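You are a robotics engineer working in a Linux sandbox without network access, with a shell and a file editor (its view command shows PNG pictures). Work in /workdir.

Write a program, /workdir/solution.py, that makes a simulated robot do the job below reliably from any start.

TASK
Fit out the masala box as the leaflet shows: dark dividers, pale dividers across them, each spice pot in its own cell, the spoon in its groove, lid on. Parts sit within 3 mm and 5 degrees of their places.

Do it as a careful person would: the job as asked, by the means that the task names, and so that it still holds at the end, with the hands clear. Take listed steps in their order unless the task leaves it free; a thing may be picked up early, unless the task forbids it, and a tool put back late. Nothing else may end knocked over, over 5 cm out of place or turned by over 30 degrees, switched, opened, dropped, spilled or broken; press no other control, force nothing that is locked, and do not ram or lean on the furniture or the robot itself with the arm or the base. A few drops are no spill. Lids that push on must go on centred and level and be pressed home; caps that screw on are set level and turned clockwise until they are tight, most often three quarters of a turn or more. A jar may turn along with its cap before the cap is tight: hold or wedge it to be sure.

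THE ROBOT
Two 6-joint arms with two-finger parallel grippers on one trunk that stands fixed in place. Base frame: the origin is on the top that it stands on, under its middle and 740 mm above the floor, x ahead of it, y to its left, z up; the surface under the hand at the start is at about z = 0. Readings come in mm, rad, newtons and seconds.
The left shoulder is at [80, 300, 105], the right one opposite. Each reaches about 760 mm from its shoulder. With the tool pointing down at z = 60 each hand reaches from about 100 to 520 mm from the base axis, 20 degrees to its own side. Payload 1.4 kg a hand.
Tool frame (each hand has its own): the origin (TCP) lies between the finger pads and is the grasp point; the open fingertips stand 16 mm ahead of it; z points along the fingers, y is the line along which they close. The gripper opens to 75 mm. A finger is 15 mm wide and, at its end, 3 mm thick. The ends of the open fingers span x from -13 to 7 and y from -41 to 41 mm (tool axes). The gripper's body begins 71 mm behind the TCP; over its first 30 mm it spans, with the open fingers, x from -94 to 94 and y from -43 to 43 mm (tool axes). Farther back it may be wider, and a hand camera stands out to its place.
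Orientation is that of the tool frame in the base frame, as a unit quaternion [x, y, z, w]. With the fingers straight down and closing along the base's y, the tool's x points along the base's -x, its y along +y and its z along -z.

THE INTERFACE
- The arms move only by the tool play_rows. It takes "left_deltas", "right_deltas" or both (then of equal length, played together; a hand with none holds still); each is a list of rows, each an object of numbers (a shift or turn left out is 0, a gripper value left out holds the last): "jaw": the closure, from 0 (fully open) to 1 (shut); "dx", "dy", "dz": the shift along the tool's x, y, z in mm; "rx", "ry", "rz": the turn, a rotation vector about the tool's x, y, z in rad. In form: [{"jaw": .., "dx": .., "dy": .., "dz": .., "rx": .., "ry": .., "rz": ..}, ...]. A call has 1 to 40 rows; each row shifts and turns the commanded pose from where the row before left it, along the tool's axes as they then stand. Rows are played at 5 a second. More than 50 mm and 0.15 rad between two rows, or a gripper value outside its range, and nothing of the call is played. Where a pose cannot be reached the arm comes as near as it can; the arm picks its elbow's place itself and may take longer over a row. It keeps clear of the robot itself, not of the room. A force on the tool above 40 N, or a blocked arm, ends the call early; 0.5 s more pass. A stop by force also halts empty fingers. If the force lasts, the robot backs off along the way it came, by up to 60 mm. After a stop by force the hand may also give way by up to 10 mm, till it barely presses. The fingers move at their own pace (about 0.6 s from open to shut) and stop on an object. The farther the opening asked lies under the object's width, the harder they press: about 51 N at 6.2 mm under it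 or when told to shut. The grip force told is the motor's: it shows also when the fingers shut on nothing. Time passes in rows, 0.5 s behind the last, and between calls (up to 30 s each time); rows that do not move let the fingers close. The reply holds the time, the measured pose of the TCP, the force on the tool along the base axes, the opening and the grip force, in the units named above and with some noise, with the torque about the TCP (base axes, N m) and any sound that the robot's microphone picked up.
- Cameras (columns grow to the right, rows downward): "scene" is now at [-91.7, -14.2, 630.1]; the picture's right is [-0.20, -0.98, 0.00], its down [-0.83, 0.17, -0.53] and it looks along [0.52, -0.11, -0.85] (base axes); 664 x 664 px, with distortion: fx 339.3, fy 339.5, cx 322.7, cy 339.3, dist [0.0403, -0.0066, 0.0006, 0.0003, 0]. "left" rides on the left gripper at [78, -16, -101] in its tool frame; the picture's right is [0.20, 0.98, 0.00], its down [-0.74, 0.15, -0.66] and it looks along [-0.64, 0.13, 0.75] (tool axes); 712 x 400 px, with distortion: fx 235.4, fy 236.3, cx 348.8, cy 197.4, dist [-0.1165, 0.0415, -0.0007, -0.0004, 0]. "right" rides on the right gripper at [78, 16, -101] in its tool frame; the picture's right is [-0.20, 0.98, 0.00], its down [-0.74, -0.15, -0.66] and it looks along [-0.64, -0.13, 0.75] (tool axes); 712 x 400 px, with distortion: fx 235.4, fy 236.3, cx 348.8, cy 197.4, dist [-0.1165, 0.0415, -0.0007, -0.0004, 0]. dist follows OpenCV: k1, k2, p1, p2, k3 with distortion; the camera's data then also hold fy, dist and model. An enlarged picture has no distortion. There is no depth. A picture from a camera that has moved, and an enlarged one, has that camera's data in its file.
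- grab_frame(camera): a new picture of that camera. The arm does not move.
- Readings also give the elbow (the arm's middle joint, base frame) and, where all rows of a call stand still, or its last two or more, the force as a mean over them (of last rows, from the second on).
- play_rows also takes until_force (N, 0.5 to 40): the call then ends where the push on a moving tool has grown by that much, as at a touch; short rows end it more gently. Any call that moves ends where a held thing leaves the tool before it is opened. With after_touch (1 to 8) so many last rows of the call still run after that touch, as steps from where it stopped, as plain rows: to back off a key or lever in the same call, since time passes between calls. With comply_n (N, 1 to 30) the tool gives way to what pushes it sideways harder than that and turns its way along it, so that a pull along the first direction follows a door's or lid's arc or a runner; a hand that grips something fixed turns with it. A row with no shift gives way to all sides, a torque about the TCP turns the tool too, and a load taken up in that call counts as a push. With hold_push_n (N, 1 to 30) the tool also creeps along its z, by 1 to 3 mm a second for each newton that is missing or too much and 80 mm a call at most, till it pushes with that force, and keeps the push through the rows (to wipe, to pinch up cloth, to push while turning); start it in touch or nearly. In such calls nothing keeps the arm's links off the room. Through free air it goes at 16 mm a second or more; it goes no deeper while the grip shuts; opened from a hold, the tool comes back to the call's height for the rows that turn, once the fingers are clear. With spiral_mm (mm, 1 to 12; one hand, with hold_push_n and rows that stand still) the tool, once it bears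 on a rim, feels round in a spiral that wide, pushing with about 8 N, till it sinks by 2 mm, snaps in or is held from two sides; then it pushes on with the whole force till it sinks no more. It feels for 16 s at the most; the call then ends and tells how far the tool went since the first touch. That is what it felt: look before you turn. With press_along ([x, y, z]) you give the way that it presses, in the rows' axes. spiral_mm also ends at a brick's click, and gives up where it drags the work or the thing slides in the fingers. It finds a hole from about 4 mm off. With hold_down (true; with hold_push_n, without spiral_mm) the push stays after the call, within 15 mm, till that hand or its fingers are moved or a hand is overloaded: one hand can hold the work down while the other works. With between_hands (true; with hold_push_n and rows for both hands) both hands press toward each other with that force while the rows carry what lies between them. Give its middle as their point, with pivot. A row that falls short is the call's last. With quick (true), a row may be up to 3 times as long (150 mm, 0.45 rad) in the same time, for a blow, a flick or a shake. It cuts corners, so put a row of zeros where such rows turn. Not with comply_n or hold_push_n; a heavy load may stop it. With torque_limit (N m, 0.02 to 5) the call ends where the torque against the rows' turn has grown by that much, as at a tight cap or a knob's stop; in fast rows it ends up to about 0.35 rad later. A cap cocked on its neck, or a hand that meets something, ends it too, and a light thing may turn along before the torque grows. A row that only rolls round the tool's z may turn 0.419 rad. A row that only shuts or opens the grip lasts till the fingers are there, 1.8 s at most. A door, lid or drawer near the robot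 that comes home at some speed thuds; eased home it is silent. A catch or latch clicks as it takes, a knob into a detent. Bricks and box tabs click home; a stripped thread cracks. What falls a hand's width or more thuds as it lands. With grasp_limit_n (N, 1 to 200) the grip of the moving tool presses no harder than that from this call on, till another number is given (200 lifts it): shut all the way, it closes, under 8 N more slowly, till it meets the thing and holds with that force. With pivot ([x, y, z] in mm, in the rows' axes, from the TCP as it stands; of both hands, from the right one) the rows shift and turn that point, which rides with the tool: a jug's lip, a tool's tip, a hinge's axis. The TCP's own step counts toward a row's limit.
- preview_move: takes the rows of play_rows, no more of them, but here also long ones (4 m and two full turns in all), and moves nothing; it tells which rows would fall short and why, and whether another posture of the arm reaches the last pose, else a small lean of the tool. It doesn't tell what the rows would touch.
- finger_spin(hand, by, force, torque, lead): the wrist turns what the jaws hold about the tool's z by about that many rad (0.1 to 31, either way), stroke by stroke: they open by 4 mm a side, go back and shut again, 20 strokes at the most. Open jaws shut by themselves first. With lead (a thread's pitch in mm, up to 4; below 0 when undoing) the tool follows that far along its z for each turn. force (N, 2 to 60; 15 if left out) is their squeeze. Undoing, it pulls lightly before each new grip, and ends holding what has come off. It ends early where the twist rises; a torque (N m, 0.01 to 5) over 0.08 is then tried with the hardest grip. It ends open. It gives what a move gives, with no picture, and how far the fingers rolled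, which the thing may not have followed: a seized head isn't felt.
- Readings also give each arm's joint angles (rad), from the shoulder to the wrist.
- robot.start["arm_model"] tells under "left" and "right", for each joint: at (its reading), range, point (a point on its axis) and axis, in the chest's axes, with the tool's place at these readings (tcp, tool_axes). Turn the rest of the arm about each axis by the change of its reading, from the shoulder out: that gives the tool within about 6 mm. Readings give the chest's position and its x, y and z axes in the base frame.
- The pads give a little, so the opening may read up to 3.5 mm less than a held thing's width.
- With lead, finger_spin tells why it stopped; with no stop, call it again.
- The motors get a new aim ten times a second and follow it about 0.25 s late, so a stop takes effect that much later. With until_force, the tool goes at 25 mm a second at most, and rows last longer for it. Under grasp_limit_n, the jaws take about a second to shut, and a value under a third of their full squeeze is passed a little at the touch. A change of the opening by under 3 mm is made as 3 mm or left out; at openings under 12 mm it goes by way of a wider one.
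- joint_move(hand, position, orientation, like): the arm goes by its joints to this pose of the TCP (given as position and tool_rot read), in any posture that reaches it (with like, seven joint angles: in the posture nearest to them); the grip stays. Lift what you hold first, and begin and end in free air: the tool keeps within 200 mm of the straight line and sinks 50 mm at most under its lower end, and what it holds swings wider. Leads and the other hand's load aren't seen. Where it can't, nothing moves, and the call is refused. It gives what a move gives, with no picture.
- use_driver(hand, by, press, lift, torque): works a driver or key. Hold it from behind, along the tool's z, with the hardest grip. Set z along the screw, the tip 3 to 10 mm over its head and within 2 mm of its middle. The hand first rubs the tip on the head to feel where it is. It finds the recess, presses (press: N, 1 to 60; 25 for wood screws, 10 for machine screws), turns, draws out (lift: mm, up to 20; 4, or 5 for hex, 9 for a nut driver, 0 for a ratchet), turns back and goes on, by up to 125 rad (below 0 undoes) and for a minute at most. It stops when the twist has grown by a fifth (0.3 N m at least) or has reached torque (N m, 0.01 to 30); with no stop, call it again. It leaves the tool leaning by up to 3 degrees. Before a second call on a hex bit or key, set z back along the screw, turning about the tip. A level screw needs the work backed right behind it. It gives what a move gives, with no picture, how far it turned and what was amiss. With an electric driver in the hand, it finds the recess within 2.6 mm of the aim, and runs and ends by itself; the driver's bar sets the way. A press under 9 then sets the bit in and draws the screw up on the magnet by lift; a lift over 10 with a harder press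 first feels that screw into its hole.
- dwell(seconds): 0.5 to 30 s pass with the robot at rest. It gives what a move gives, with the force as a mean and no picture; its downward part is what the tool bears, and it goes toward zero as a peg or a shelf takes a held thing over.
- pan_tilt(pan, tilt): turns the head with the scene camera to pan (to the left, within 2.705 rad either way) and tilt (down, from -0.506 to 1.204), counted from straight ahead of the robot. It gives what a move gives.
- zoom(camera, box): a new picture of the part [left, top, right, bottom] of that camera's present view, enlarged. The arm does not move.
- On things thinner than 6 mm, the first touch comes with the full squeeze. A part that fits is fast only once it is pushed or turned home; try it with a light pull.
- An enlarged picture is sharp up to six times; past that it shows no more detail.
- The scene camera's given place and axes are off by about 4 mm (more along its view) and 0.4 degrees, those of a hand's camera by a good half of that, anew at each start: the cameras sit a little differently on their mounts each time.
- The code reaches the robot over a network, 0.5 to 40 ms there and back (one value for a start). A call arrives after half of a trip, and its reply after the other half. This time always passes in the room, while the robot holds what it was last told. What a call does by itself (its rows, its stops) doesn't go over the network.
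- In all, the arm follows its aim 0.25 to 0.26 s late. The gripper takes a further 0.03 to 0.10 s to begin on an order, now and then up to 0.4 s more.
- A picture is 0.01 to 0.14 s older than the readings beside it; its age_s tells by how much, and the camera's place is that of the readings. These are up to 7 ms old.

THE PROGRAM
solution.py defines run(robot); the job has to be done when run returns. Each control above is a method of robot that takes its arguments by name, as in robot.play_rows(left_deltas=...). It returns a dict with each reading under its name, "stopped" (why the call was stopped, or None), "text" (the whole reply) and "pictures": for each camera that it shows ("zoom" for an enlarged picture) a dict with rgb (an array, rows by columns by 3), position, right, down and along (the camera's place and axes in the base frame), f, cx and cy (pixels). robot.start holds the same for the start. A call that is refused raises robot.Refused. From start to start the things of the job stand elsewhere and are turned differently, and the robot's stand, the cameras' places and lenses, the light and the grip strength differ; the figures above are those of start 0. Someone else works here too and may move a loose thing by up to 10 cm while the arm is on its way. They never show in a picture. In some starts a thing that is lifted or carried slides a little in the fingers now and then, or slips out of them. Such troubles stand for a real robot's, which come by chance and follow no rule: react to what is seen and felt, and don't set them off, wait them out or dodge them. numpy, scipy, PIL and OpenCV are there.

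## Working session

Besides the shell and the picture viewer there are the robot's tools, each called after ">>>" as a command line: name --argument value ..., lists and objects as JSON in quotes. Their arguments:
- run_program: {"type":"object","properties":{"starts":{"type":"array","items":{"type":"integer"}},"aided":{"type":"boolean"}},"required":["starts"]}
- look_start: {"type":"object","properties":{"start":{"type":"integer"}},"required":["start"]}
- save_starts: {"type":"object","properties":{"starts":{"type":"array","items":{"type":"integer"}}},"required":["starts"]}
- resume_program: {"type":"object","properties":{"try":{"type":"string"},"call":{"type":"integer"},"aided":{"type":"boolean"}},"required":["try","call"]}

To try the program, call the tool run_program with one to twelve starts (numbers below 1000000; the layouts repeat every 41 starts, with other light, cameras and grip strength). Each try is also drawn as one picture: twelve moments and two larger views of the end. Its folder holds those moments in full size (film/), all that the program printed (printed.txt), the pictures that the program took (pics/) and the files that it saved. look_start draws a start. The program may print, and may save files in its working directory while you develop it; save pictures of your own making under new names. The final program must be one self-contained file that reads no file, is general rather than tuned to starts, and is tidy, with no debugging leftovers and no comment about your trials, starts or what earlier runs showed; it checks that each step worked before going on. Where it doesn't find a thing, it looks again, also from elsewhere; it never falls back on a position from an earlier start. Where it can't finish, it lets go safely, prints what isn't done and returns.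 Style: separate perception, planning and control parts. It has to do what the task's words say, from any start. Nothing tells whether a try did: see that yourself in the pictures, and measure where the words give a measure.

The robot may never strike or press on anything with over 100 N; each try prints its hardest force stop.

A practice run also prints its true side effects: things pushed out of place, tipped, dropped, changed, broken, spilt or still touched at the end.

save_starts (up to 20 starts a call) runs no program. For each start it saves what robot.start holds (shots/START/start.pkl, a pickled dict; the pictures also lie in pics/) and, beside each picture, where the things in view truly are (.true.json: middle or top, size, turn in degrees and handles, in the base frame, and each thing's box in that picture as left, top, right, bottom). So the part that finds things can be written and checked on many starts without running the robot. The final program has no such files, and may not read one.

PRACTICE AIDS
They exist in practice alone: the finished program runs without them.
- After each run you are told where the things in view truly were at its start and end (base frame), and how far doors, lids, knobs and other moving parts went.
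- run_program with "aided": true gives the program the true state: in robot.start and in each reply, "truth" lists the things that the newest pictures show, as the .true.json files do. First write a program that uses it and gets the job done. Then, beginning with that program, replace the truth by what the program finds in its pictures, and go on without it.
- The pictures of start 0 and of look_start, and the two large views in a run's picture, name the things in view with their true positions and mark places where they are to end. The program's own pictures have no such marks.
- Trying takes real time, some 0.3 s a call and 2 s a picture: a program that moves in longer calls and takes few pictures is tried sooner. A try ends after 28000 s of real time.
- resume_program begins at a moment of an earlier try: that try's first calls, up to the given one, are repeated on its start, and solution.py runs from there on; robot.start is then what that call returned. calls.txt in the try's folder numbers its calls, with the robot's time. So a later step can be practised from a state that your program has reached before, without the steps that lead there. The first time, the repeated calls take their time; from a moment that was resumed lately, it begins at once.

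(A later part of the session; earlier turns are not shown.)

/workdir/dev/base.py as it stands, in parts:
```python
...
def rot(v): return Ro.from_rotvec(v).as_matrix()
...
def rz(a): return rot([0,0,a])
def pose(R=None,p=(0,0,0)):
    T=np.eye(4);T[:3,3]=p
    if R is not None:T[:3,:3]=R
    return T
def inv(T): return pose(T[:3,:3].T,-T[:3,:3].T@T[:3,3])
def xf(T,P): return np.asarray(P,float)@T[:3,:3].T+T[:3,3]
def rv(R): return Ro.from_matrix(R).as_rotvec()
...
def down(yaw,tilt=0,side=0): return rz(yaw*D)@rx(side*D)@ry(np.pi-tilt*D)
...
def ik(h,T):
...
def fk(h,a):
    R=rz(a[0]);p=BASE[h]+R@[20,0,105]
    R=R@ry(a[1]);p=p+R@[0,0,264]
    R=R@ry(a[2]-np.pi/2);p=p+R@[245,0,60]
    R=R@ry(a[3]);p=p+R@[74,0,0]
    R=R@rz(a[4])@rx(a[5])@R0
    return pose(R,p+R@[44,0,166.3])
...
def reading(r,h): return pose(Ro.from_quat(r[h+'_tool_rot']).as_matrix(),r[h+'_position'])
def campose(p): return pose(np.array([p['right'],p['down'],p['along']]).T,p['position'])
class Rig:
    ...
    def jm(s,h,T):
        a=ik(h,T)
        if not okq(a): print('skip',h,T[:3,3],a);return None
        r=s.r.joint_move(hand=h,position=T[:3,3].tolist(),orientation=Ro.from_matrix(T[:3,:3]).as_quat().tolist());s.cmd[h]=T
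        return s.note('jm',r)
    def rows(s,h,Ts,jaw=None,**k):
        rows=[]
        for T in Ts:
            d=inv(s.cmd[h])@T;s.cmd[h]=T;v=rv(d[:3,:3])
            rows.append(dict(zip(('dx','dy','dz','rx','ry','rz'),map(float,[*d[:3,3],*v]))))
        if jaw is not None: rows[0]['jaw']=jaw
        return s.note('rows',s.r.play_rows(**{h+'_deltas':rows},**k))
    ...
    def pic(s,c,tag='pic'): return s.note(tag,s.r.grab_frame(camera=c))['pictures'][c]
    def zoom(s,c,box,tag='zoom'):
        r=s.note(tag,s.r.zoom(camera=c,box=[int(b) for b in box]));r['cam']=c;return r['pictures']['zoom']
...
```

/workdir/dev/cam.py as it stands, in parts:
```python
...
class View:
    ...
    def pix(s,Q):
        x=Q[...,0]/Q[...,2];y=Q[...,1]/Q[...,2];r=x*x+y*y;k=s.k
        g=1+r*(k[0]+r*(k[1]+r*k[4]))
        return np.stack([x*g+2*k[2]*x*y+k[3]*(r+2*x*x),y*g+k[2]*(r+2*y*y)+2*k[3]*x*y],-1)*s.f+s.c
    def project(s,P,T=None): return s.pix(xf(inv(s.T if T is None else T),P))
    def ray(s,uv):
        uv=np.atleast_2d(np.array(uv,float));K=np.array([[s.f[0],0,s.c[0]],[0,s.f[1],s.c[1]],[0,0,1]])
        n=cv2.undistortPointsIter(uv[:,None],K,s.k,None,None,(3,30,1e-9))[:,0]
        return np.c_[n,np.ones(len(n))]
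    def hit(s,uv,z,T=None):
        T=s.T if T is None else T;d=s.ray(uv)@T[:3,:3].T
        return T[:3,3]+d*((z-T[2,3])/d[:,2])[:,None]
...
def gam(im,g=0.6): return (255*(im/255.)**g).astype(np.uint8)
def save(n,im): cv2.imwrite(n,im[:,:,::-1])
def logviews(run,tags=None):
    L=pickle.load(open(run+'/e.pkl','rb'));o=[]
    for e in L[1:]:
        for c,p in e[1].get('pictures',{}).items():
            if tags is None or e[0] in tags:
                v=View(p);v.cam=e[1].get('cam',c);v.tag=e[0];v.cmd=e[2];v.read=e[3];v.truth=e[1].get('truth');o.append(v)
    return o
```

View /workdir/dev/a.png

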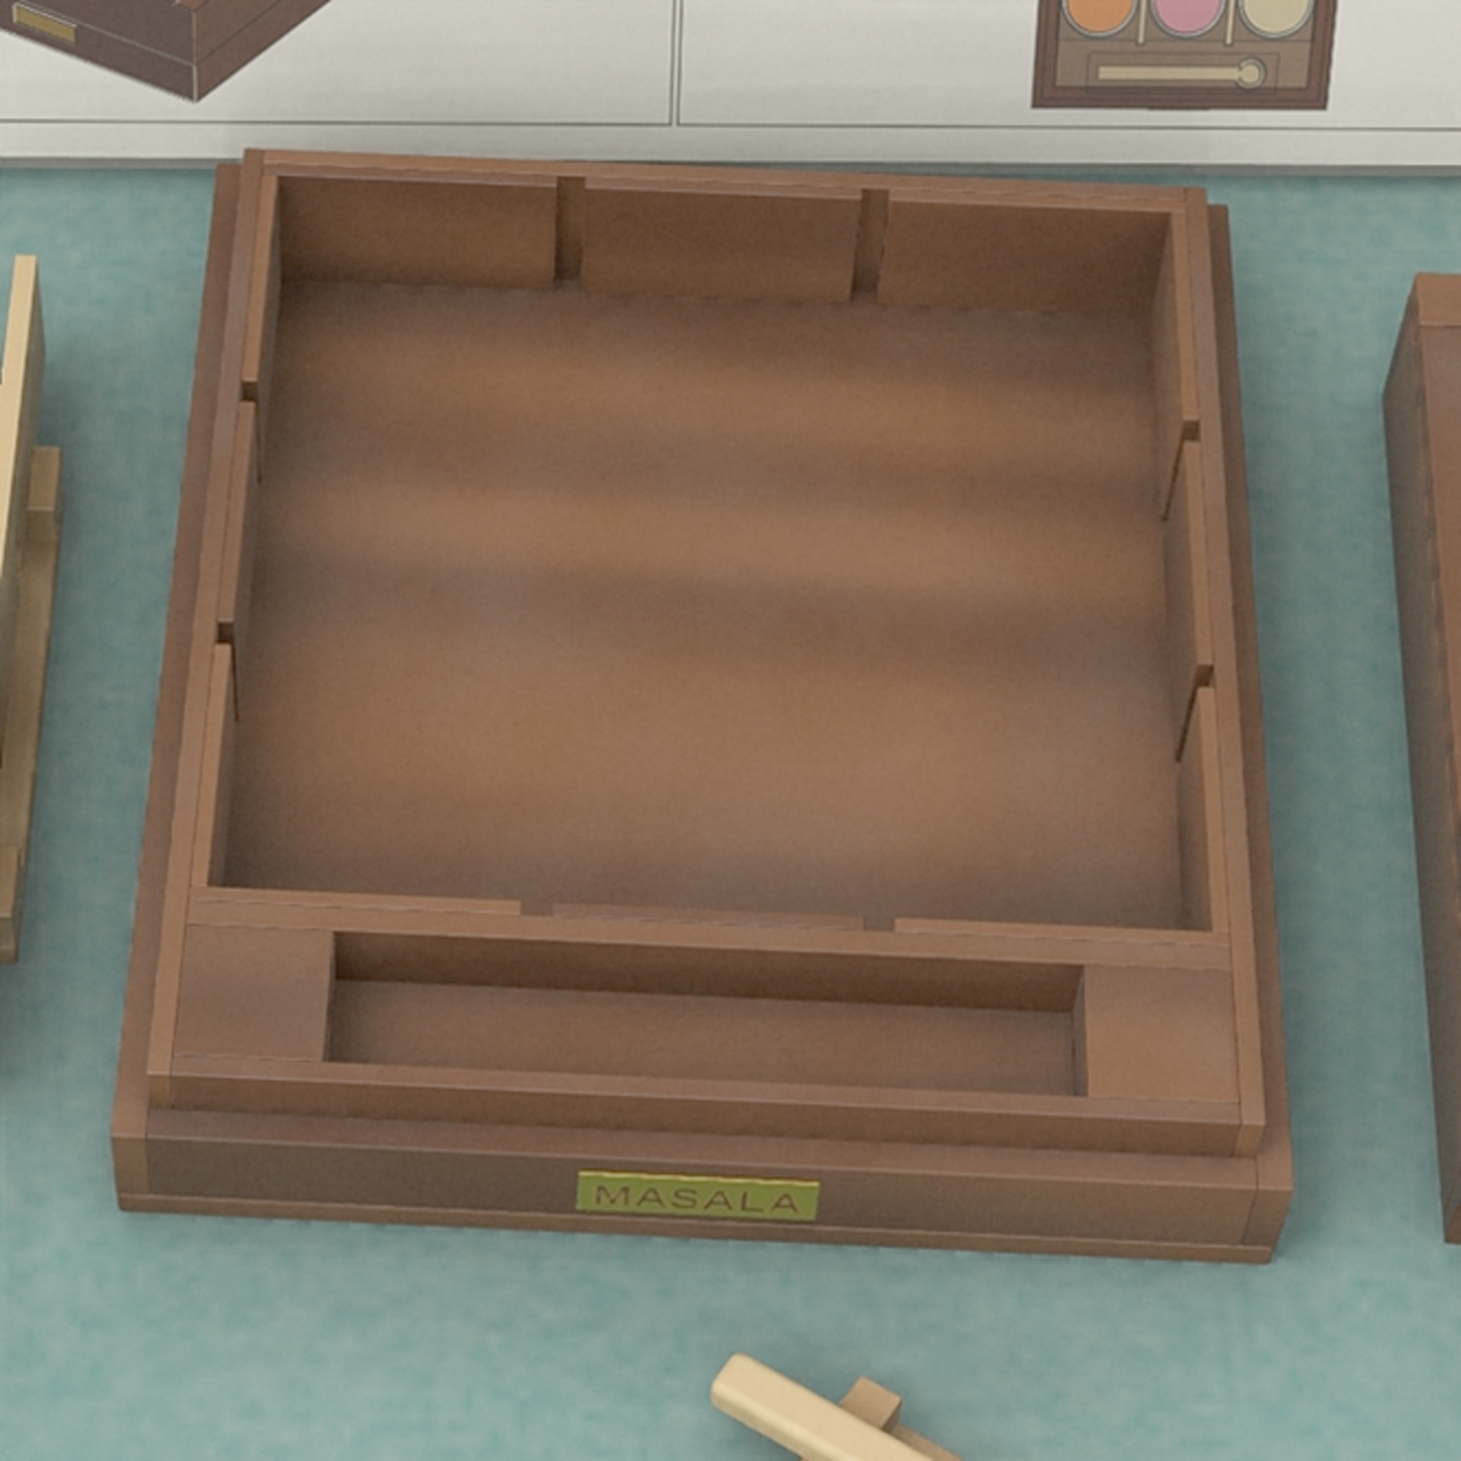

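```bash
cd /workdir/dev; python3 -c "
from cam import *
from scipy.optimize import least_squares
np.set_printoptions(precision=2,suppress=True)
V=logviews('../runs/006_start8');v=V[-2]
px=lambda a:(np.array(a,float)+.5)/2.2-.5
obs=px([(119,1210),(1271,1263),(111,1134),(1293,1190),(217,164),(1228,205),(245,149),(1206,188),(147,1072),(1265,1126)])
def f(x):
    T=pose(rz(x[3]),x[:3]);h,a,b=x[4:]
    P=[(-98,-114,0),(98,-114,0),(-98,-114,h),(98,-114,h),(-98,114,h),(98,114,h),(-a,b,34),(a,b,34),(-a,-b,34),(a,-b,34)]
    return (v.project(xf(T,P))-obs).ravel()
r=least_squares(f,[428,-52,0,-93*D,24,92,108]);print(r.x,r.x[3]/D,r.fun)
T=inv(pose(rz(r.x[3]),r.x[:3]))@v.T
for n,p in dict(cav=[(277,176),(1172,212),(208,886),(1213,932)],gro=[(333,932),(1084,965),(325,1062),(1087,1096)],sl=[(521,900),(553,904),(863,917),(895,919),(523,914),(557,177),(586,178),(242,381),(257,381),(240,401),(218,622),(216,644),(1184,421),(1199,421),(1184,440),(1198,664),(1199,686)]).items():
    print(n,v.hit(px(p),34,T)[:,:2].tolist().__repr__()[:0],np.round(v.hit(px(p),34,T)[:,:2],1).tolist())
for z in (3,4,5,6,8,14,18,20,22): print(z,v.hit(px([(556,288),(336,979)]),z,T)[:,:2].ravel())
"
```

```text
[428.73 -46.23  -2.74  -1.62  23.81  92.09 108.11] -92.68535039275686 [ 0.19  1.47 -0.94  0.71 -0.08  0.83 -0.58 -0.93  1.28  0.65  0.49 -0.68
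  0.39  0.04  0.67 -1.26 -0.47  0.71 -0.56 -1.62]
cav  [[-85.6, 101.2], [85.1, 100.6], [-85.0, -68.9], [85.5, -69.6]]
gro  [[-63.1, -77.5], [63.5, -77.6], [-62.7, -104.2], [63.2, -104.4]]
sl  [[-31.6, -69.0], [-26.2, -69.6], [26.4, -69.6], [31.8, -69.7], [-31.2, -72.0], [-32.1, 103.7], [-26.5, 103.8], [-88.2, 47.7], [-85.4, 47.9], [-88.2, 42.7], [-88.0, -10.4], [-87.9, -15.4], [85.2, 47.0], [87.9, 47.1], [85.0, 42.3], [85.4, -10.8], [85.3, -15.9]]
3 [-31.61 105.16 -64.   -64.87]
4 [-31.6  104.17 -63.93 -65.59]
5 [-31.58 103.18 -63.87 -66.31]
6 [-31.57 102.19 -63.8  -67.04]
8 [-31.54 100.21 -63.67 -68.48]
14 [-31.45  94.27 -63.27 -72.8 ]
18 [-31.39  90.31 -63.01 -75.68]
20 [-31.36  88.34 -62.88 -77.12]
22 [-31.33  86.36 -62.75 -78.56]
```

```bash
cd /workdir/dev; cat > fit0.py <<'E'
from cam import *
class Shape:
    def __init__(s,blocks,step=3.0):
        b=np.array(blocks,float).reshape(-1,3,2);s.lo,s.hi=b.min(2),b.max(2)
        P,Tn=[],[]
        for lo,hi in zip(s.lo,s.hi):
            for a in range(3):
                u,w=(a+1)%3,(a+2)%3
                n=max(1,int(round((hi[a]-lo[a])/step)))
                for cu in (lo[u],hi[u]):
                    for cw in (lo[w],hi[w]):
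                        p=np.zeros((n,3));p[:,a]=lo[a]+(np.arange(n)+.5)*(hi[a]-lo[a])/n;p[:,u]=cu;p[:,w]=cw
                        e=np.eye(3)*0.05
                        k=sum(s.inside(p+i*e[u]+j*e[w]).astype(int) for i in(-1,1) for j in(-1,1))
                        p=p[k%2==1];P.append(p);Tn.append(np.tile(np.eye(3)[a],(len(p),1)))
        s.P,s.Tn=np.vstack(P),np.vstack(Tn)
    def inside(s,p): return ((p[:,None]>s.lo)&(p[:,None]<s.hi)).all(2).any(1)
    def blocked(s,eye,P,eps=0.08):
        d=P-eye;d[np.abs(d)<1e-9]=1e-9
        a=(s.lo+eps-eye)/d[:,None];b=(s.hi-eps-eye)/d[:,None]
        t0=np.minimum(a,b).max(2);t1=np.maximum(a,b).min(2)
        return ((t0<t1)&(t0<1)&(t1>0)).any(1)
def box_blocks(lx=92,ly=108,h1=24,fl=6,cx=85,c0=-69,c1=101,sw=5.4,sd=3,sp=29,gx=63,g0=-104,g1=-77.5,gz=20,H=34,ox=98,oy=114):
    B=[(-ox,ox,-oy,oy,0,fl),(-ox,-lx,-oy,oy,fl,h1),(lx,ox,-oy,oy,fl,h1),(-lx,lx,-oy,-ly,fl,h1),(-lx,lx,ly,oy,fl,h1)]
    X=cx+sd
    B+=[(-lx,-X,-ly,ly,fl,H),(X,lx,-ly,ly,fl,H),(-X,X,c1+sd,ly,fl,H),(-X,X,-ly,g0,fl,H),(-X,X,g1,c0-sd,fl,H),(-X,-gx,g0,g1,fl,H),(gx,X,g0,g1,fl,H),(-gx,gx,g0,g1,fl,gz)]
    m=(c0+c1)/2
    for a,b in((-X,-sp-sw/2),(-sp+sw/2,sp-sw/2),(sp+sw/2,X)): B+=[(a,b,c1,c1+sd,fl,H),(a,b,c0-sd,c0,fl,H)]
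    for a,b in((c0,m-sp-sw/2),(m-sp+sw/2,m+sp-sw/2),(m+sp+sw/2,c1)): B+=[(-X,-cx,a,b,fl,H),(cx,X,a,b,fl,H)]
    return B
def feat(v,kind):
    if not hasattr(v,'F'):
        im=np.log(v.rgb.astype(np.float32)+8);v.F={'all':cv2.GaussianBlur(im,(0,0),0.6),'red':cv2.GaussianBlur((im[...,0]-im[...,1]),(0,0),1.0)[...,None]}
    return v.F[kind]
def peaks(img,uv,n,reach,stride=1):
    s=np.arange(-reach-2,reach+3)*stride;t=np.c_[-n[:,1],n[:,0]]
    pr=0
    for k in(-2,-1,0,1,2):
        g=(uv[:,None]+s[:,None]*n[:,None]+k*stride*t[:,None]).astype(np.float32)
        pr=pr+cv2.remap(img,g[...,0],g[...,1],cv2.INTER_LINEAR,borderMode=cv2.BORDER_REPLICATE).reshape(len(uv),len(s),-1)/5
    g=pr[:,2:]-pr[:,:-2];m=np.linalg.norm(g,axis=2)
    a,b,c=m[:,:-2],m[:,1:-1],m[:,2:]
    pk=(b>a)&(b>=c)
    off=s[2:-2]+stride*np.where(pk,0.5*(a-c)/np.minimum(a-2*b+c,-1e-9),0)
    return off,b*pk,g[:,1:-1]
def expd(d): return pose(rot(d[3:]),d[:3])
def seen(v,sh,Tco,mask=None):
    Q=xf(Tco,sh.P);ok=Q[:,2]>15;ok&=np.hypot(Q[:,0],Q[:,1])<2.2*Q[:,2]
    uv=v.pix(np.where(ok[:,None],Q,[0,0,1]));H,W=v.rgb.shape[:2]
    ok&=(uv[:,0]>3)&(uv[:,0]<W-4)&(uv[:,1]>3)&(uv[:,1]<H-4)
    i=np.flatnonzero(ok);i=i[~sh.blocked(inv(Tco)[:3,3],sh.P[i])]
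    if mask is not None: i=i[~mask[uv[i,1].astype(int),uv[i,0].astype(int)]]
    t=v.pix(Q[i]+0.1*sh.Tn[i]@Tco[:3,:3].T)-uv[i];t/=np.linalg.norm(t,axis=1)[:,None]+1e-12
    return i,uv[i],np.c_[t[:,1],-t[:,0]]
def jac(v,Q,n):
    b=v.pix(Q);return np.stack([((v.pix(Q+0.01*e)-b)*n).sum(1)/0.01 for e in np.eye(3)],1)
def fit(v,sh,Tco,sched,mask=None,prior=(20,20,20,.2,.2,.2)):
    T0=Tco.copy()
    for kind,reach,stride,sig in sched:
        i,uv,n=seen(v,sh,Tco,mask);P=sh.P[i]
        if kind=='red':
            eye=inv(Tco)[:3,3];Q=xf(Tco,P)
            hit=[]
            for sgn in(1,-1):
                r=v.ray(uv+sgn*2*n)@Tco[:3,:3];hit.append(sh.blocked(eye,eye+r*2000,0))
            pol=hit[0].astype(int)-hit[1];k=pol!=0;i,uv,n,P,pol=i[k],uv[k],n[k],P[k],pol[k]
        off,st,g=peaks(feat(v,kind),uv,n,reach,stride)
        if kind=='red': st=st*(g[...,0]*pol[:,None]>0)
        q=st**2/(st**2+(0.15 if kind=='red' else 0.06)**2)
        for it in range(4):
            Q=xf(Tco,P);cur=((v.pix(Q)-uv)*n).sum(1);r=off-cur[:,None]
            w=q/(1+(r/sig)**2)**2;j=w.argmax(1);ar=np.arange(len(j));w=w[ar,j];r=r[ar,j]
            G=jac(v,Q,n)@Tco[:3,:3];J=np.c_[G,np.cross(P,G)]
            d0=inv(T0)@Tco;e=np.r_[d0[:3,3],rv(d0[:3,:3])];L=1/np.array(prior)**2*sig**2
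            d=np.linalg.solve(J.T@(J*w[:,None])+np.diag(L),J.T@(w*r)-L*e);Tco=Tco@expd(d)
    return Tco,dict(i=i,uv=uv,n=n,r=r,w=w,tgt=uv+n*off[ar,j][:,None],J=J)
COARSE=[('red',20,3,25),('red',20,2,12),('red',12,2,6),('red',10,1,3)]
FINE=[('all',8,1,3),('all',5,1,1.5),('all',4,1,1)]
def draw(v,sh,Tco,sc=2,info=None):
    im=cv2.resize(gam(v.rgb),None,fx=sc,fy=sc,interpolation=cv2.INTER_CUBIC);i,uv,n=seen(v,sh,Tco)
    for p in uv: cv2.circle(im,tuple((((p+.5)*sc-.5)*16).astype(int)),14,(0,255,0),-1,cv2.LINE_AA,4)
    return im
def greymask(v):
    a=v.rgb.astype(np.float32);a=cv2.GaussianBlur(a,(0,0),1);m=(a.max(2)-a.min(2)<0.12*a.max(2)+2)&(a.max(2)<100)
    m=cv2.morphologyEx(m.astype(np.uint8),cv2.MORPH_OPEN,np.ones((7,7)));return cv2.dilate(m,np.ones((9,9)))>0
E
cat > t1.py <<'E'
from fit0 import *
np.set_printoptions(precision=2,suppress=True,linewidth=150)
V=logviews('../runs/006_start8');sh=Shape(box_blocks())
B=pose(rz(-92.7*D),[428,-52,0])
v=V[-2];T,inf=fit(v,sh,inv(v.T)@pose(rz(-92.7*D),[428.7,-46.2,-2.7]),FINE);print('scene',(v.T@T)[:3,3],rv((v.T@T)[:3,:3])/D,inf['w'].mean())
res=[(v,T)];ims=[]
for a,b in zip(V,V[1:]):
    if a.tag!='box':continue
    best=None
    Tt=reading(a.read,a.cam);M=inv(Tt)@a.T
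    for k in range(10):
        E=pose(rot(np.random.randn(3)*2.5*D*(k>0)))
        try:
            T,inf=fit(a,sh,inv(Tt@E@M)@B,[('red',15,2,12),('red',12,1,6),('red',8,1,3)],greymask(a))
            T,inf=fit(b,sh,T,COARSE[2:]+FINE,greymask(b))
        except Exception as e: continue
        if best is None or inf['w'].mean()>best[1]['w'].mean():best=T,inf
    T,inf=best
    true=B@inv(T)@inv(M);E=inv(Tt)@true
    print(a.cam,Tt[:3,3],'w%.2f'%inf['w'].mean(),len(inf['w']),'dp',true[:3,3]-Tt[:3,3],'tool',E[:3,3],'rot tool',rv(E[:3,:3])/D,'q',ik(a.cam,Tt)/D)
    res.append((b,T));ims.append(draw(b,sh,T,1))
pickle.dump(res,open('res1.pkl','wb'))
while len(ims)%3: ims.append(ims[0]*0)
save('a.png',np.vstack([np.hstack(ims[i:i+3]) for i in range(0,len(ims),3)]))
E
time python3 t1.py
```

```text
scene [427.32 -45.83  -1.28] [  0.29   0.31 -92.55] 0.7435862784675763
right [418.5 -55.6 110.7] w0.72 769 dp [-0.96 -3.15 -0.42] tool [ 1.04 -3.14  0.21] rot tool [ 0.35  1.33 -1.35] q [33.18 38.56 55.18 77.31 -5.21 32.32]
right [440.  -59.5 130.9] w0.78 941 dp [ 0.92 -4.39 -0.98] tool [ 3.93 -2.37 -0.04] rot tool [-1.24  1.28 -0.93] q [ 32.28  40.32  47.56  80.02   9.12 -36.64]
right [399.4 -18.6 120.2] w0.79 721 dp [ 1.7  -4.95 -1.38] tool [ 5.11 -1.71  0.45] rot tool [-1.55  1.06 -0.96] q [ 40.91  41.85  47.31  83.87   7.94 -48.44]
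right [429.1 -88.7  97.5] w0.74 571 dp [-1.01 -1.84  0.23] tool [-0.43 -2.07 -0.14] rot tool [ 1.04  0.87 -1.22] q [27.89 36.53 61.42 78.81 -9.   67.41]
right [459.6 -42.4 144.1] w0.83 594 dp [-0.03 -5.84 -2.81] tool [ 3.8  -5.06  1.41] rot tool [-0.13  1.61 -1.16] q [33.09 35.64 53.88 66.6  -1.66  3.24]
right [400.7 -98.9  90.8] w0.73 710 dp [ 1.41 -3.53  0.72] tool [ 1.49 -3.5  -0.71] rot tool [-0.56  1.52 -1.11] q [ 32.04  38.86  60.18  80.64  -0.17 -12.88]
right [329.9 -80.6 118.4] w0.80 600 dp [ 2.39 -4.93  0.92] tool [-0.54 -5.45 -0.93] rot tool [-0.04  1.85 -0.95] q [36.94 26.89 72.79 80.63  0.16 16.77]
right [419.2 -49.5  77.1] w0.47 644 dp [ 1.58  0.05 -1.44] tool [ 0.44 -1.57  1.38] rot tool [-1.6   0.89 -0.79] q [ 33.25  32.38  72.98  63.05  16.45 -54.99]
right [448.5 -50.9  75.9] w0.69 550 dp [-0.63 -5.33 -1.77] tool [ 2.07 -5.13  1.14] rot tool [ 0.18  1.43 -1.33] q [33.42 35.15 69.37 57.1  -7.75 22.03]
left [400.2 126.7 111. ] w0.74 276 dp [5.19 4.66 5.7 ] tool [-5.18  4.67 -5.71] rot tool [-0.07  3.49  3.44] q [-24.22  34.34  62.91  82.25  -0.28 -23.65]
left [400.3 100.9  98. ] w0.89 330 dp [ 4.43 10.2   3.2 ] tool [ 7.4   7.67 -4.51] rot tool [2.58 3.02 3.16] q [-31.68  28.47  74.01  70.24  -6.01  37.67]
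left [421.5   0.4 130.8] w0.73 1041 dp [ 3.09 14.08 -2.74] tool [11.04  9.65 -0.21] rot tool [2.13 2.45 2.96] q [-39.54  47.47  35.12  83.04  -5.5   20.09]
left [400.5 -19.2 107.6] w0.68 995 dp [ 7.29 13.38 -3.78] tool [13.81  7.41 -0.89] rot tool [2.81 1.24 2.5 ] q [-41.85  40.85  52.31  73.57 -14.37  45.98]
left [448.5 -20.8 121.7] w0.75 656 dp [-3.37 12.02 -5.74] tool [ 9.05 10.11  2.12] rot tool [0.31 3.51 4.09] q [-40.68  43.59  45.76  67.23   8.27 -18.69]
left [258.8 -90.8  86.9] w0.70 338 dp [ 4.5  -6.4  -3.27] tool [-6.72  0.7   5.13] rot tool [1.91 4.39 3.11] q [-62.91  34.13  68.04  63.2    0.45  -3.  ]
left [281.4 120.4  98.6] w0.91 25 dp [-4.24 14.68 13.21] tool [ 11.14  10.63 -13.07] rot tool [1.35 3.8  2.69] q [-38.05  12.95  96.2   71.25   0.33  -7.78]
real	0m28.274s
user	0m27.972s
sys	0m0.360s
```

View /workdir/dev/a.png

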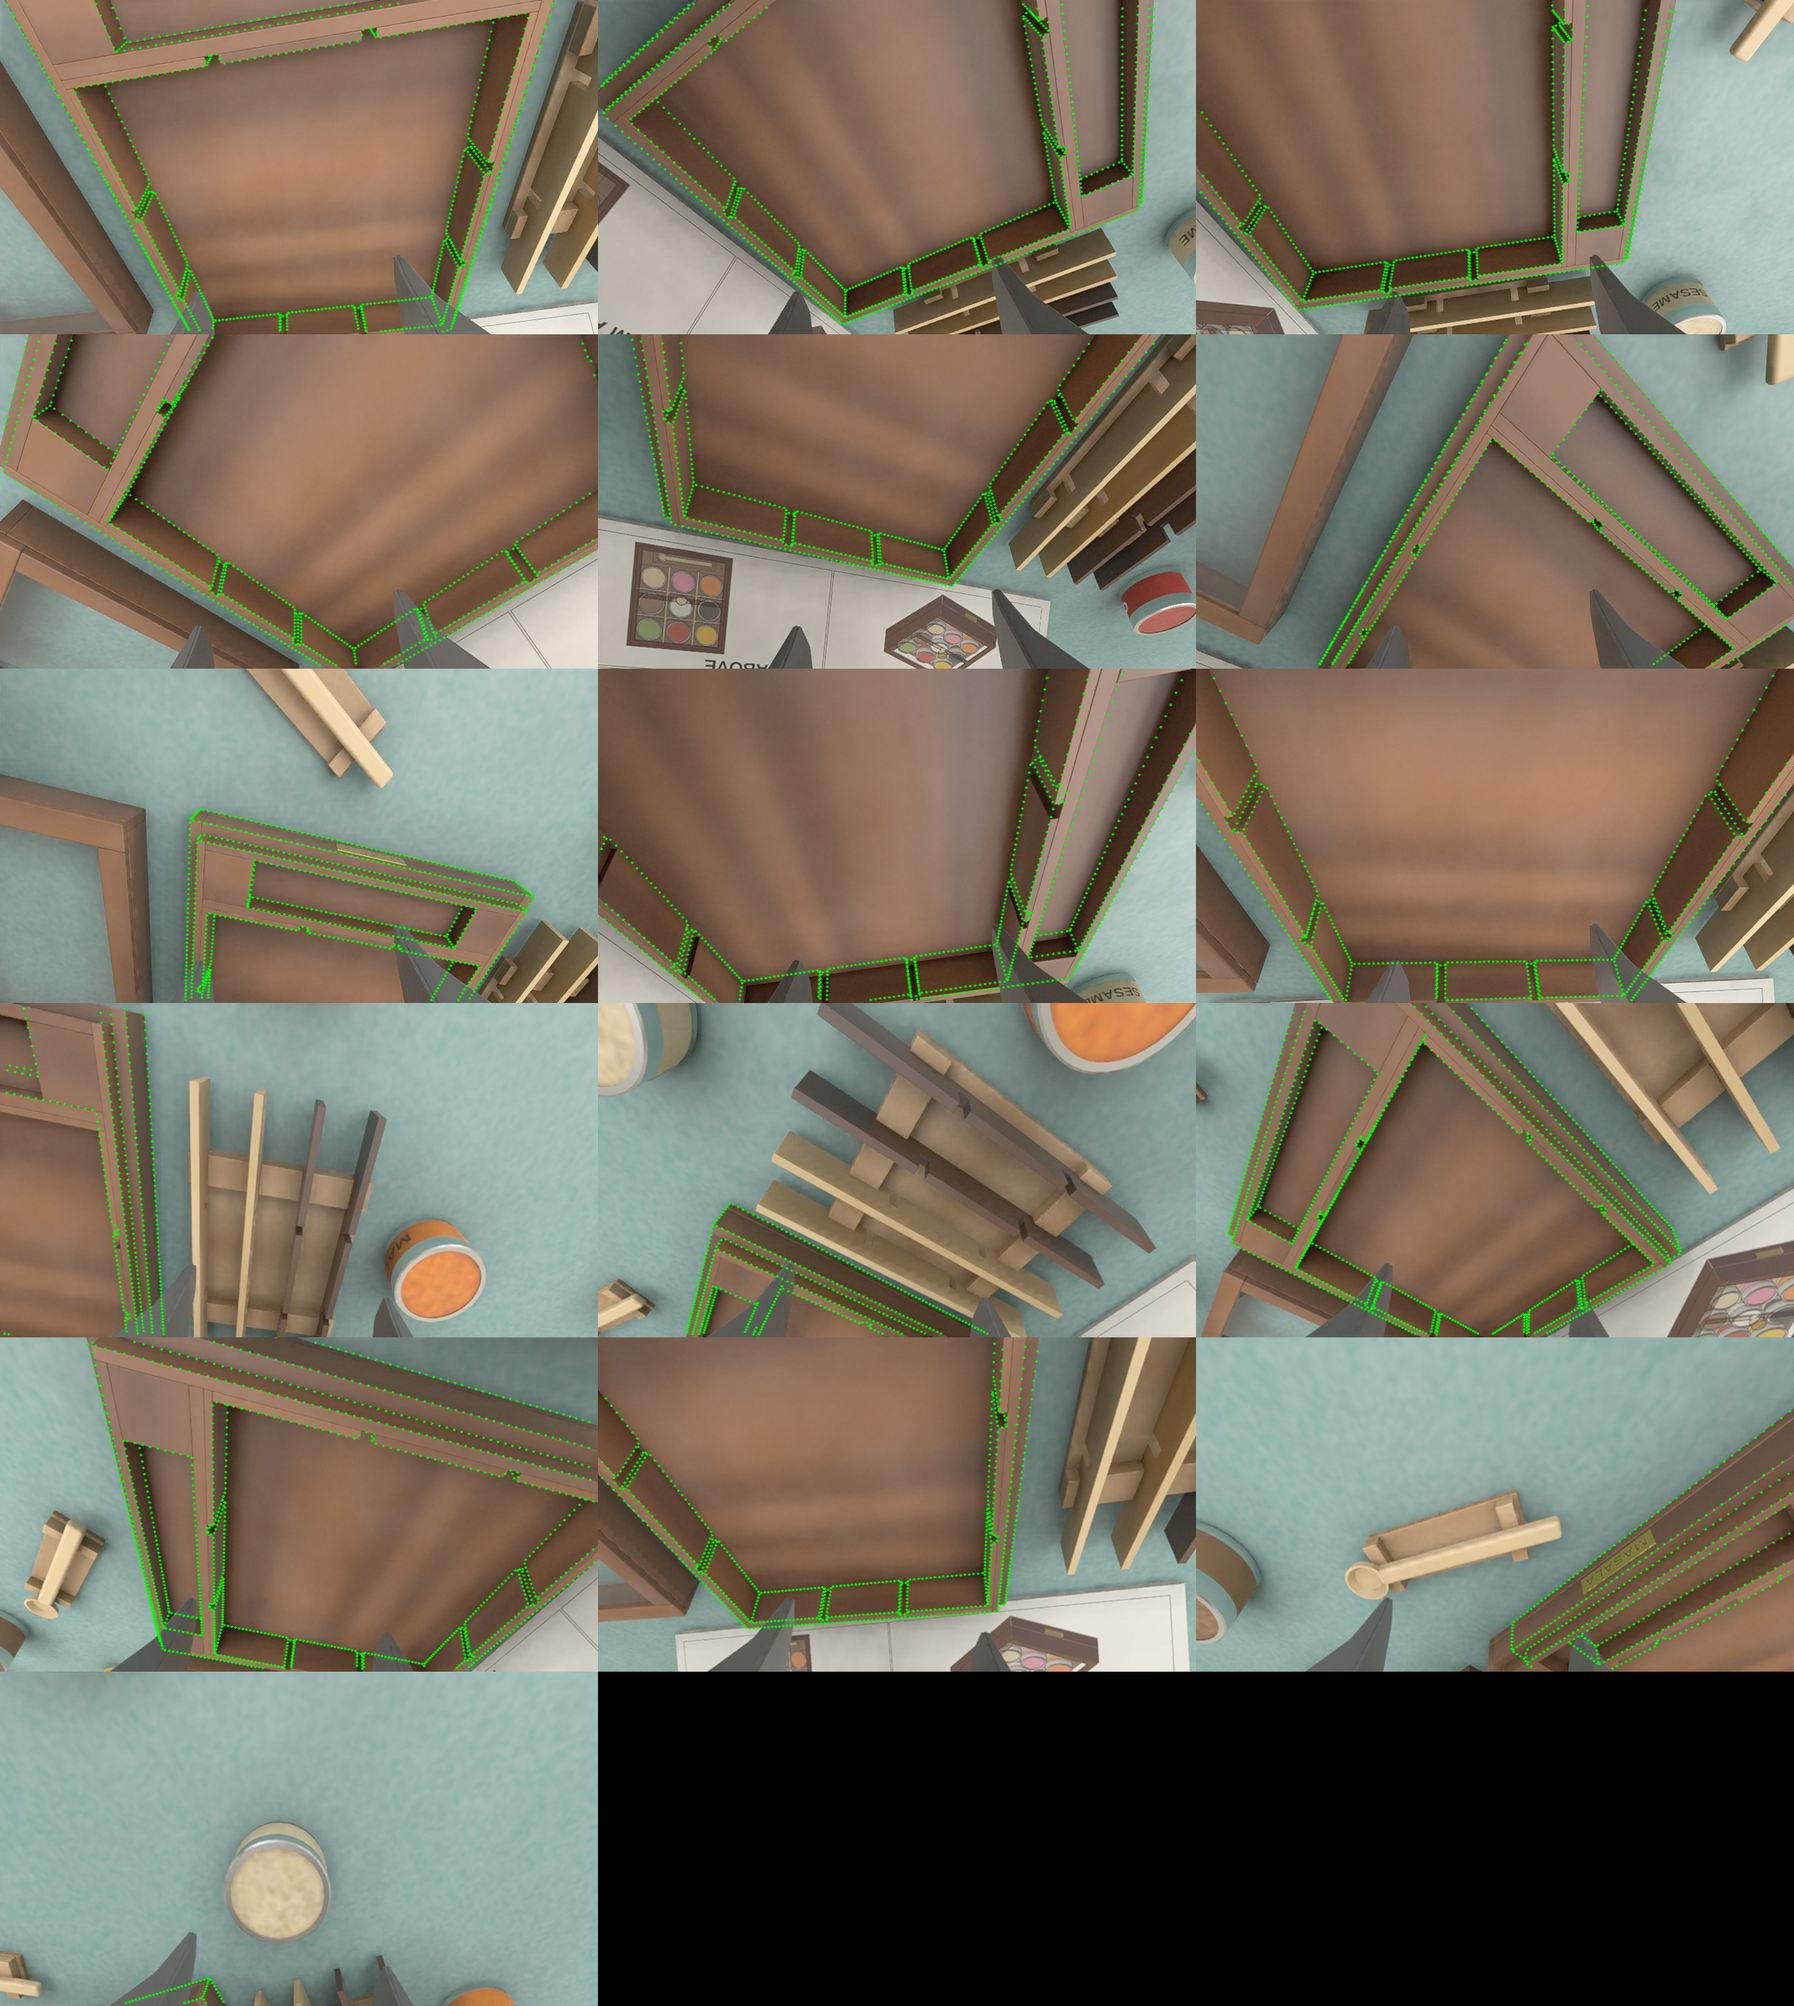

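```bash
cd /workdir/dev; cat > dims.py <<'E'
from fit0 import *
def refine(res,sh,fixed,sym=(0,),mask=greymask,sched=FINE,minw=3):
    keys={};rows=[]
    for vi,(v,T) in enumerate(res):
        T,inf=fit(v,sh,T,sched,mask(v) if v.cam!='scene' else None);res[vi]=(v,T)
        for k,i in enumerate(inf['i']):
            ent=[]
            for a in range(3):
                if sh.Tn[i,a]==0:
                    c=sh.P[i,a];s=np.sign(c) if a in sym else 1
                    ent.append((keys.setdefault(('xyz'[a],round(c*s,2)),len(keys)),s*inf['J'][k,a]))
            rows.append((vi,inf['J'][k],ent,inf['r'][k],inf['w'][k]))
    n=len(res)*6;A=np.zeros((len(rows),n+len(keys)));b=np.zeros(len(rows));w0=np.zeros(len(rows))
    for j,(vi,J,ent,r,w) in enumerate(rows):
        A[j,vi*6:vi*6+6]=J;b[j]=r;w0[j]=w*(1+r*r)**2
        for k,g in ent:A[j,n+k]+=g
    L=np.r_[np.zeros(n)+1e-6,[1e6 if k in fixed else 1 for k in keys]];x=np.zeros(A.shape[1])
    for it in range(15):
        w=w0/(1+((b-A@x)/1.0)**2)**2;H=A.T@(A*w[:,None])+np.diag(L);x=np.linalg.solve(H,A.T@(w*b))
    C=np.linalg.inv(H)
    print('  '.join(f"{k[0]}{k[1]:g}->{k[1]+x[n+j]:.2f}({C[n+j,n+j]**.5:.2f})" for k,j in sorted(keys.items())))
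if __name__=='__main__':
    res=pickle.load(open('res1.pkl','rb'));res=[res[i] for i in (0,1,2,3,4,5,6,7,9,12,13,14)]
    refine(res,Shape(box_blocks(),2),{('x',98),('y',114),('y',-114),('z',34)})
    refine(res,Shape(box_blocks(sw=5.2,fl=4,g0=-104.5),2),{('x',98),('y',114),('y',-114),('z',34)})
    pickle.dump(res,open('res2.pkl','wb'))
E
python3 dims.py
```

```text
x26.3->26.36(0.03)  x31.7->31.66(0.03)  x63->63.04(0.03)  x85->85.05(0.02)  x88->87.93(0.03)  x92->92.03(0.02)  x98->98.00(0.00)  y-114->-114.00(0.00)  y-108->-108.02(0.03)  y-104->-104.09(0.02)  y-77.5->-77.02(0.03)  y-72->-71.93(0.04)  y-69->-68.97(0.02)  y-15.7->-15.59(0.05)  y-10.3->-10.33(0.05)  y42.3->42.46(0.06)  y47.7->47.67(0.06)  y101->101.07(0.05)  y104->104.06(0.08)  y108->108.18(0.06)  y114->114.00(0.00)  z0->1.07(0.07)  z6->6.32(0.03)  z20->19.87(0.06)  z24->23.78(0.03)  z34->34.00(0.00)
x26.4->26.36(0.03)  x31.6->31.65(0.03)  x63->63.04(0.03)  x85->85.07(0.02)  x88->87.95(0.04)  x92->92.05(0.02)  x98->98.00(0.00)  y-114->-114.00(0.00)  y-108->-108.01(0.03)  y-104.5->-104.10(0.02)  y-77.5->-77.02(0.03)  y-72->-71.95(0.05)  y-69->-69.02(0.03)  y-15.6->-15.56(0.05)  y-10.4->-10.33(0.05)  y42.4->42.50(0.06)  y47.6->47.69(0.06)  y101->101.11(0.05)  y104->104.13(0.08)  y108->108.25(0.06)  y114->114.00(0.00)  z0->1.05(0.07)  z4->3.36(0.05)  z20->19.86(0.06)  z24->23.73(0.03)  z34->34.00(0.00)
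```

```bash
cd /workdir/dev; sed -i 's/sw=5.4/sw=5.2/;s/g1=-77.5/g1=-77/' fit0.py; cat > t2.py <<'E'
from fit0 import *
from scipy.optimize import least_squares
np.set_printoptions(precision=2,suppress=True,linewidth=150)
res=pickle.load(open('res2.pkl','rb'));sh=Shape(box_blocks())
res=[(v,fit(v,sh,T,FINE,greymask(v))[0]) for v,T in res[1:]]
def model(x,v,mode):
    h=v.cam;o=3 if h=='right' else 21
    Tt=reading(v.read,h);M=inv(Tt)@v.T;q=ik(h,Tt)
    return fk(h,q+x[o:o+6]*D)@expd(np.r_[x[o+12:o+15],x[o+15:o+18]*D])@M@expd(np.r_[x[o+6:o+9],x[o+9:o+12]*D]),M
for mode in(0,1):
  def f(x):
    B=pose(rz((-93+x[2])*D),[428+x[0],-52+x[1],0]);r=[]
    for v,T in res:
        C,M=model(x,v,mode);E=inv(C@inv(M))@B@inv(T)@inv(M);r+=[*E[:3,3]/0.3,*rv(E[:3,:3])/D/0.1]
    sg=np.r_[[2]*6,[2]*3,[.25]*3,[1e-3]*3,[3 if mode else 1e-3]*3]
    return np.r_[r,x/np.r_[.3,.3,.3,sg,sg]]
  r=least_squares(f,np.zeros(39));print(r.x[:3]);print(r.x[3:].reshape(2,-1));print(r.fun[:len(res)*6].reshape(-1,6)*[.3,.3,.3,.1,.1,.1])
E
python3 t2.py
```

```text
[-0.55  0.18 -0.04]
[[ -0.33   1.35  -1.14   1.27   0.07  -1.11  -0.94   2.76  -3.64   0.19   0.17   0.16   0.    -0.    -0.    -0.     0.    -0.  ]
 [  1.24   2.83  -2.01   1.96  -1.32   4.83   1.     5.6  -11.84   0.47  -0.24  -0.14   0.     0.    -0.     0.     0.     0.  ]]
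[[ 0.38  0.97 -0.33 -0.11 -0.13 -0.11]
 [-0.49  0.69 -0.29 -0.02  0.03 -0.05]
 [ 0.45  0.43  0.35 -0.11 -0.01 -0.05]
 [ 0.49  0.6  -0.68 -0.04  0.08  0.1 ]
 [ 0.48 -0.92  0.34  0.14 -0.01 -0.02]
 [-0.65  0.29 -0.23  0.1  -0.03 -0.01]
 [-0.56 -1.1   0.54  0.01  0.2   0.18]
 [-0.09 -0.98  0.19 -0.03 -0.09 -0.04]
 [-0.27  0.7  -0.6  -0.06  0.04 -0.1 ]
 [ 0.39 -0.08  0.5   0.04  0.01 -0.19]
 [-0.04 -0.62 -0.19  0.09  0.05  0.3 ]]
[-0.46  0.15 -0.09]
[[ -0.34   1.36  -1.12   1.24   0.06  -0.68  -0.79   2.26  -3.7   -0.08  -0.02  -0.01   0.    -0.    -0.    -0.3    0.22  -0.39]
 [  1.25   2.71  -1.79   1.75  -1.3    2.26   2.08   4.28 -11.78  -0.13   0.05   0.01   0.     0.    -0.     0.52   0.66   2.69]]
[[ 0.38  0.97 -0.33 -0.1  -0.13 -0.11]
 [-0.48  0.7  -0.29 -0.01  0.01 -0.05]
 [ 0.44  0.41  0.35 -0.11 -0.02 -0.05]
 [ 0.51  0.57 -0.69 -0.02  0.08  0.1 ]
 [ 0.47 -0.95  0.35  0.15 -0.01 -0.02]
 [-0.63  0.32 -0.23  0.09 -0.03 -0.01]
 [-0.56 -1.04  0.53  0.01  0.2   0.18]
 [-0.12 -1.    0.2  -0.01 -0.09 -0.04]
 [-0.23  0.68 -0.59 -0.08  0.02 -0.11]
 [ 0.3  -0.05  0.49  0.07 -0.06 -0.21]
 [ 0.03 -0.6  -0.16  0.    0.04  0.32]]
```

```bash
cd /workdir; cat > dev/x/e3.py <<'E'
def zoomat(g,cam,P,half):
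    p=g.r.start['pictures'][cam];T=campose(p)
    if cam!='scene': T=reading(g.last,cam)@inv(reading(g.r.start,cam))@T
    Q=xf(inv(T),P);x=Q[:2]/Q[2];r=x@x;k=p['dist'];u=x*(1+k[0]*r+k[1]*r*r)*p['f']+[p['cx'],p['cy']]
    a=p['rgb'].shape[0]/p['rgb'].shape[1]
    return g.zoom(cam,[u[0]-half,u[1]-half*a,u[0]+half,u[1]+half*a],'z')
def run(robot):
    g=Rig(robot)
    g.jm('right',pose(down(-20,10),[380,-330,200]))
    h='left';eye=robot.start['pictures']['scene']['position']
    p=np.array([230,-10,300.]);d=(p-eye)/np.linalg.norm(p-eye);z=np.array([0,-1,0.]);z-=d*(z@d);z/=np.linalg.norm(z)
    g.jm(h,pose(down(-30,30),[300,150,250]))
    for ang in (0,-90,-45):
        R=np.array([d,np.cross(z,d),z]).T@rz(ang*D)
        g.jm(h,pose(R,p));g.rows(h,[g.cmd[h]]*3)
        for jaw in (0,0.8):
            g.jaw(h,jaw);zoomat(g,'scene',xf(g.cmd[h],[-20*abs(ang)/90,0,-35]),60)
    g.jaw(h,0)
    g.jm(h,pose(down(-30,20),[250,150,180]))
    for jaw in (0,1):
        g.jaw(h,jaw);g.zoom(h,[255,120,455,232],'fz')
    g.jaw(h,0)
    for p,yaw,tilt,P,half in [((280,-100,70),-60,15,(247,-96,16),90),((260,-70,70),-120,5,(247,-96,16),110),((290,126,80),-30,0,(269,126,30),70),((400,100,75),-75,5,(427,119,20),200),((400,120,80),-2,0,(400,119,20),200)]:
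        g.jm(h,pose(down(yaw,tilt),np.array(p)+[0,0,40]));g.jm(h,pose(down(yaw,tilt),p));g.rows(h,[g.cmd[h]]*3)
        g.pic(h,'box');zoomat(g,h,P,half)
        g.jm(h,pose(down(yaw,tilt),np.array(p)+[0,0,40]))
    g.jm(h,pose(down(40,20),[300,450,200]))
    h='right'
    for p,yaw,tilt,P,half in [((405,-294,100),0,0,(405,-294,30),220),((405,-294,100),70,0,(405,-294,30),220),((260,-110,70),50,0,(247,-96,16),110)]:
        g.jm(h,pose(down(yaw,tilt),np.array(p)+[0,0,20]));g.jm(h,pose(down(yaw,tilt),p));g.rows(h,[g.cmd[h]]*3)
        g.pic(h,'box');zoomat(g,h,P,half)
    g.jm(h,pose(down(-40,20),[300,-450,200]))
    for P,half in (((247,-96,16),40),((427,119,20),50),((405,-294,30),65),((269,126,30),30)): zoomat(g,'scene',P,half)
    g.save()
E
cat dev/base.py dev/x/e3.py > solution.py
```

```text
(no output)
```

>>> run_program --starts '[8]' --aided true

```text
start 8: the program ran to its end; ended at 54 s after 78 calls; force stops 0; side effects: none; picture: runs/007_start8/film.png
truly, at the start (base frame, mm): wooden masala box middle [428.0, -52.0, 17.0], turned -93.0 degrees; dark divider middle [429.0, 161.0, 19.0], turned -2.0 degrees; pale divider middle [427.0, 105.0, 19.0], turned -2.0 degrees; dark divider middle [428.0, 133.0, 19.0], turned -2.0 degrees; pale divider middle [426.0, 77.0, 19.0], turned -2.0 degrees; yellow turmeric pot middle [250.0, -260.0, 21.0], turned 113.0 degrees; red chilli pot middle [526.0, 243.0, 21.0], turned 79.0 degrees; green cardamom pot middle [231.0, -383.0, 21.0], turned -96.0 degrees; black mustard pot middle [269.0, 420.0, 21.0], turned -159.0 degrees; white salt pot middle [408.0, 385.0, 21.0], turned 4.0 degrees; brown cumin pot middle [149.0, -192.0, 21.0], turned -122.0 degrees; orange mace pot middle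 [417.0, 217.0, 21.0], turned -2.0 degrees; pink rose petal pot middle [125.0, 99.0, 21.0], turned -112.0 degrees; beige sesame pot middle [269.0, 126.0, 21.0], turned 12.0 degrees; little wooden spice spoon middle [247.0, -96.0, 16.0], turned -124.0 degrees; glazed masala box lid middle [405.0, -294.0, 28.0], turned -4.0 degrees
truly, at the end (base frame, mm): wooden masala box middle [428.0, -52.0, 17.0], turned -93.0 degrees; dark divider middle [429.0, 161.0, 19.0], turned -2.0 degrees; pale divider middle [427.0, 105.0, 19.0], turned -2.0 degrees; dark divider middle [428.0, 133.0, 19.0], turned -2.0 degrees; pale divider middle [426.0, 77.0, 19.0], turned -2.0 degrees; yellow turmeric pot middle [250.0, -260.0, 21.0], turned 113.0 degrees; red chilli pot middle [526.0, 243.0, 21.0], turned 79.0 degrees; green cardamom pot middle [231.0, -383.0, 21.0], turned -96.0 degrees; black mustard pot middle [269.0, 420.0, 21.0], turned -159.0 degrees; white salt pot middle [408.0, 385.0, 21.0], turned 4.0 degrees; brown cumin pot middle [149.0, -192.0, 21.0], turned -122.0 degrees; orange mace pot middle [417.0, 217.0, 21.0], turned -2.0 degrees; pink rose petal pot middle [125.0, 99.0, 21.0], turned -112.0 degrees; beige sesame pot middle [269.0, 126.0, 21.0], turned 12.0 degrees; little wooden spice spoon middle [247.0, -96.0, 16.0], turned -124.0 degrees; glazed masala box lid middle [405.0, -294.0, 28.0], turned -4.0 degrees
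```

```bash
cd /workdir/dev; R=$(ls -d ../runs/*|tail -1); echo $R; python3 -c "
from cam import *
V=logviews('$R');print([(i,v.tag,v.cam) for i,v in enumerate(V)])
ims=[]
for k,ax in ((0,1),(1,1),(2,0),(3,0)):
    v=V[k];Tt=reading(v.read,'left');sc=5
    A,Z=np.meshgrid(np.arange(-100,70,1/sc) if ax==0 else np.arange(-85,85,1/sc),np.arange(-110,30,1/sc))
    P=np.zeros(A.shape+(3,));P[...,ax]=A;P[...,2]=Z
    uv=v.project(xf(Tt,P)).astype(np.float32);im=gam(cv2.remap(v.rgb,uv[...,0],uv[...,1],cv2.INTER_CUBIC),0.5)
    for a in range(0,im.shape[1],50): im[::4,a]=(255,255,0)
    for a in range(0,im.shape[0],50): im[a,::4]=(255,255,0)
    ims.append(im)
save('a.png',np.vstack([np.hstack(ims[:2]),np.hstack(ims[2:])]))
"
```

```text
../runs/007_start8
[(0, 'z', 'scene'), (1, 'z', 'scene'), (2, 'z', 'scene'), (3, 'z', 'scene'), (4, 'z', 'scene'), (5, 'z', 'scene'), (6, 'fz', 'left'), (7, 'fz', 'left'), (8, 'box', 'left'), (9, 'z', 'left'), (10, 'box', 'left'), (11, 'z', 'left'), (12, 'box', 'left'), (13, 'z', 'left'), (14, 'box', 'left'), (15, 'z', 'left'), (16, 'box', 'left'), (17, 'z', 'left'), (18, 'box', 'right'), (19, 'z', 'right'), (20, 'box', 'right'), (21, 'z', 'right'), (22, 'box', 'right'), (23, 'z', 'right'), (24, 'z', 'scene'), (25, 'z', 'scene'), (26, 'z', 'scene'), (27, 'z', 'scene')]
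```

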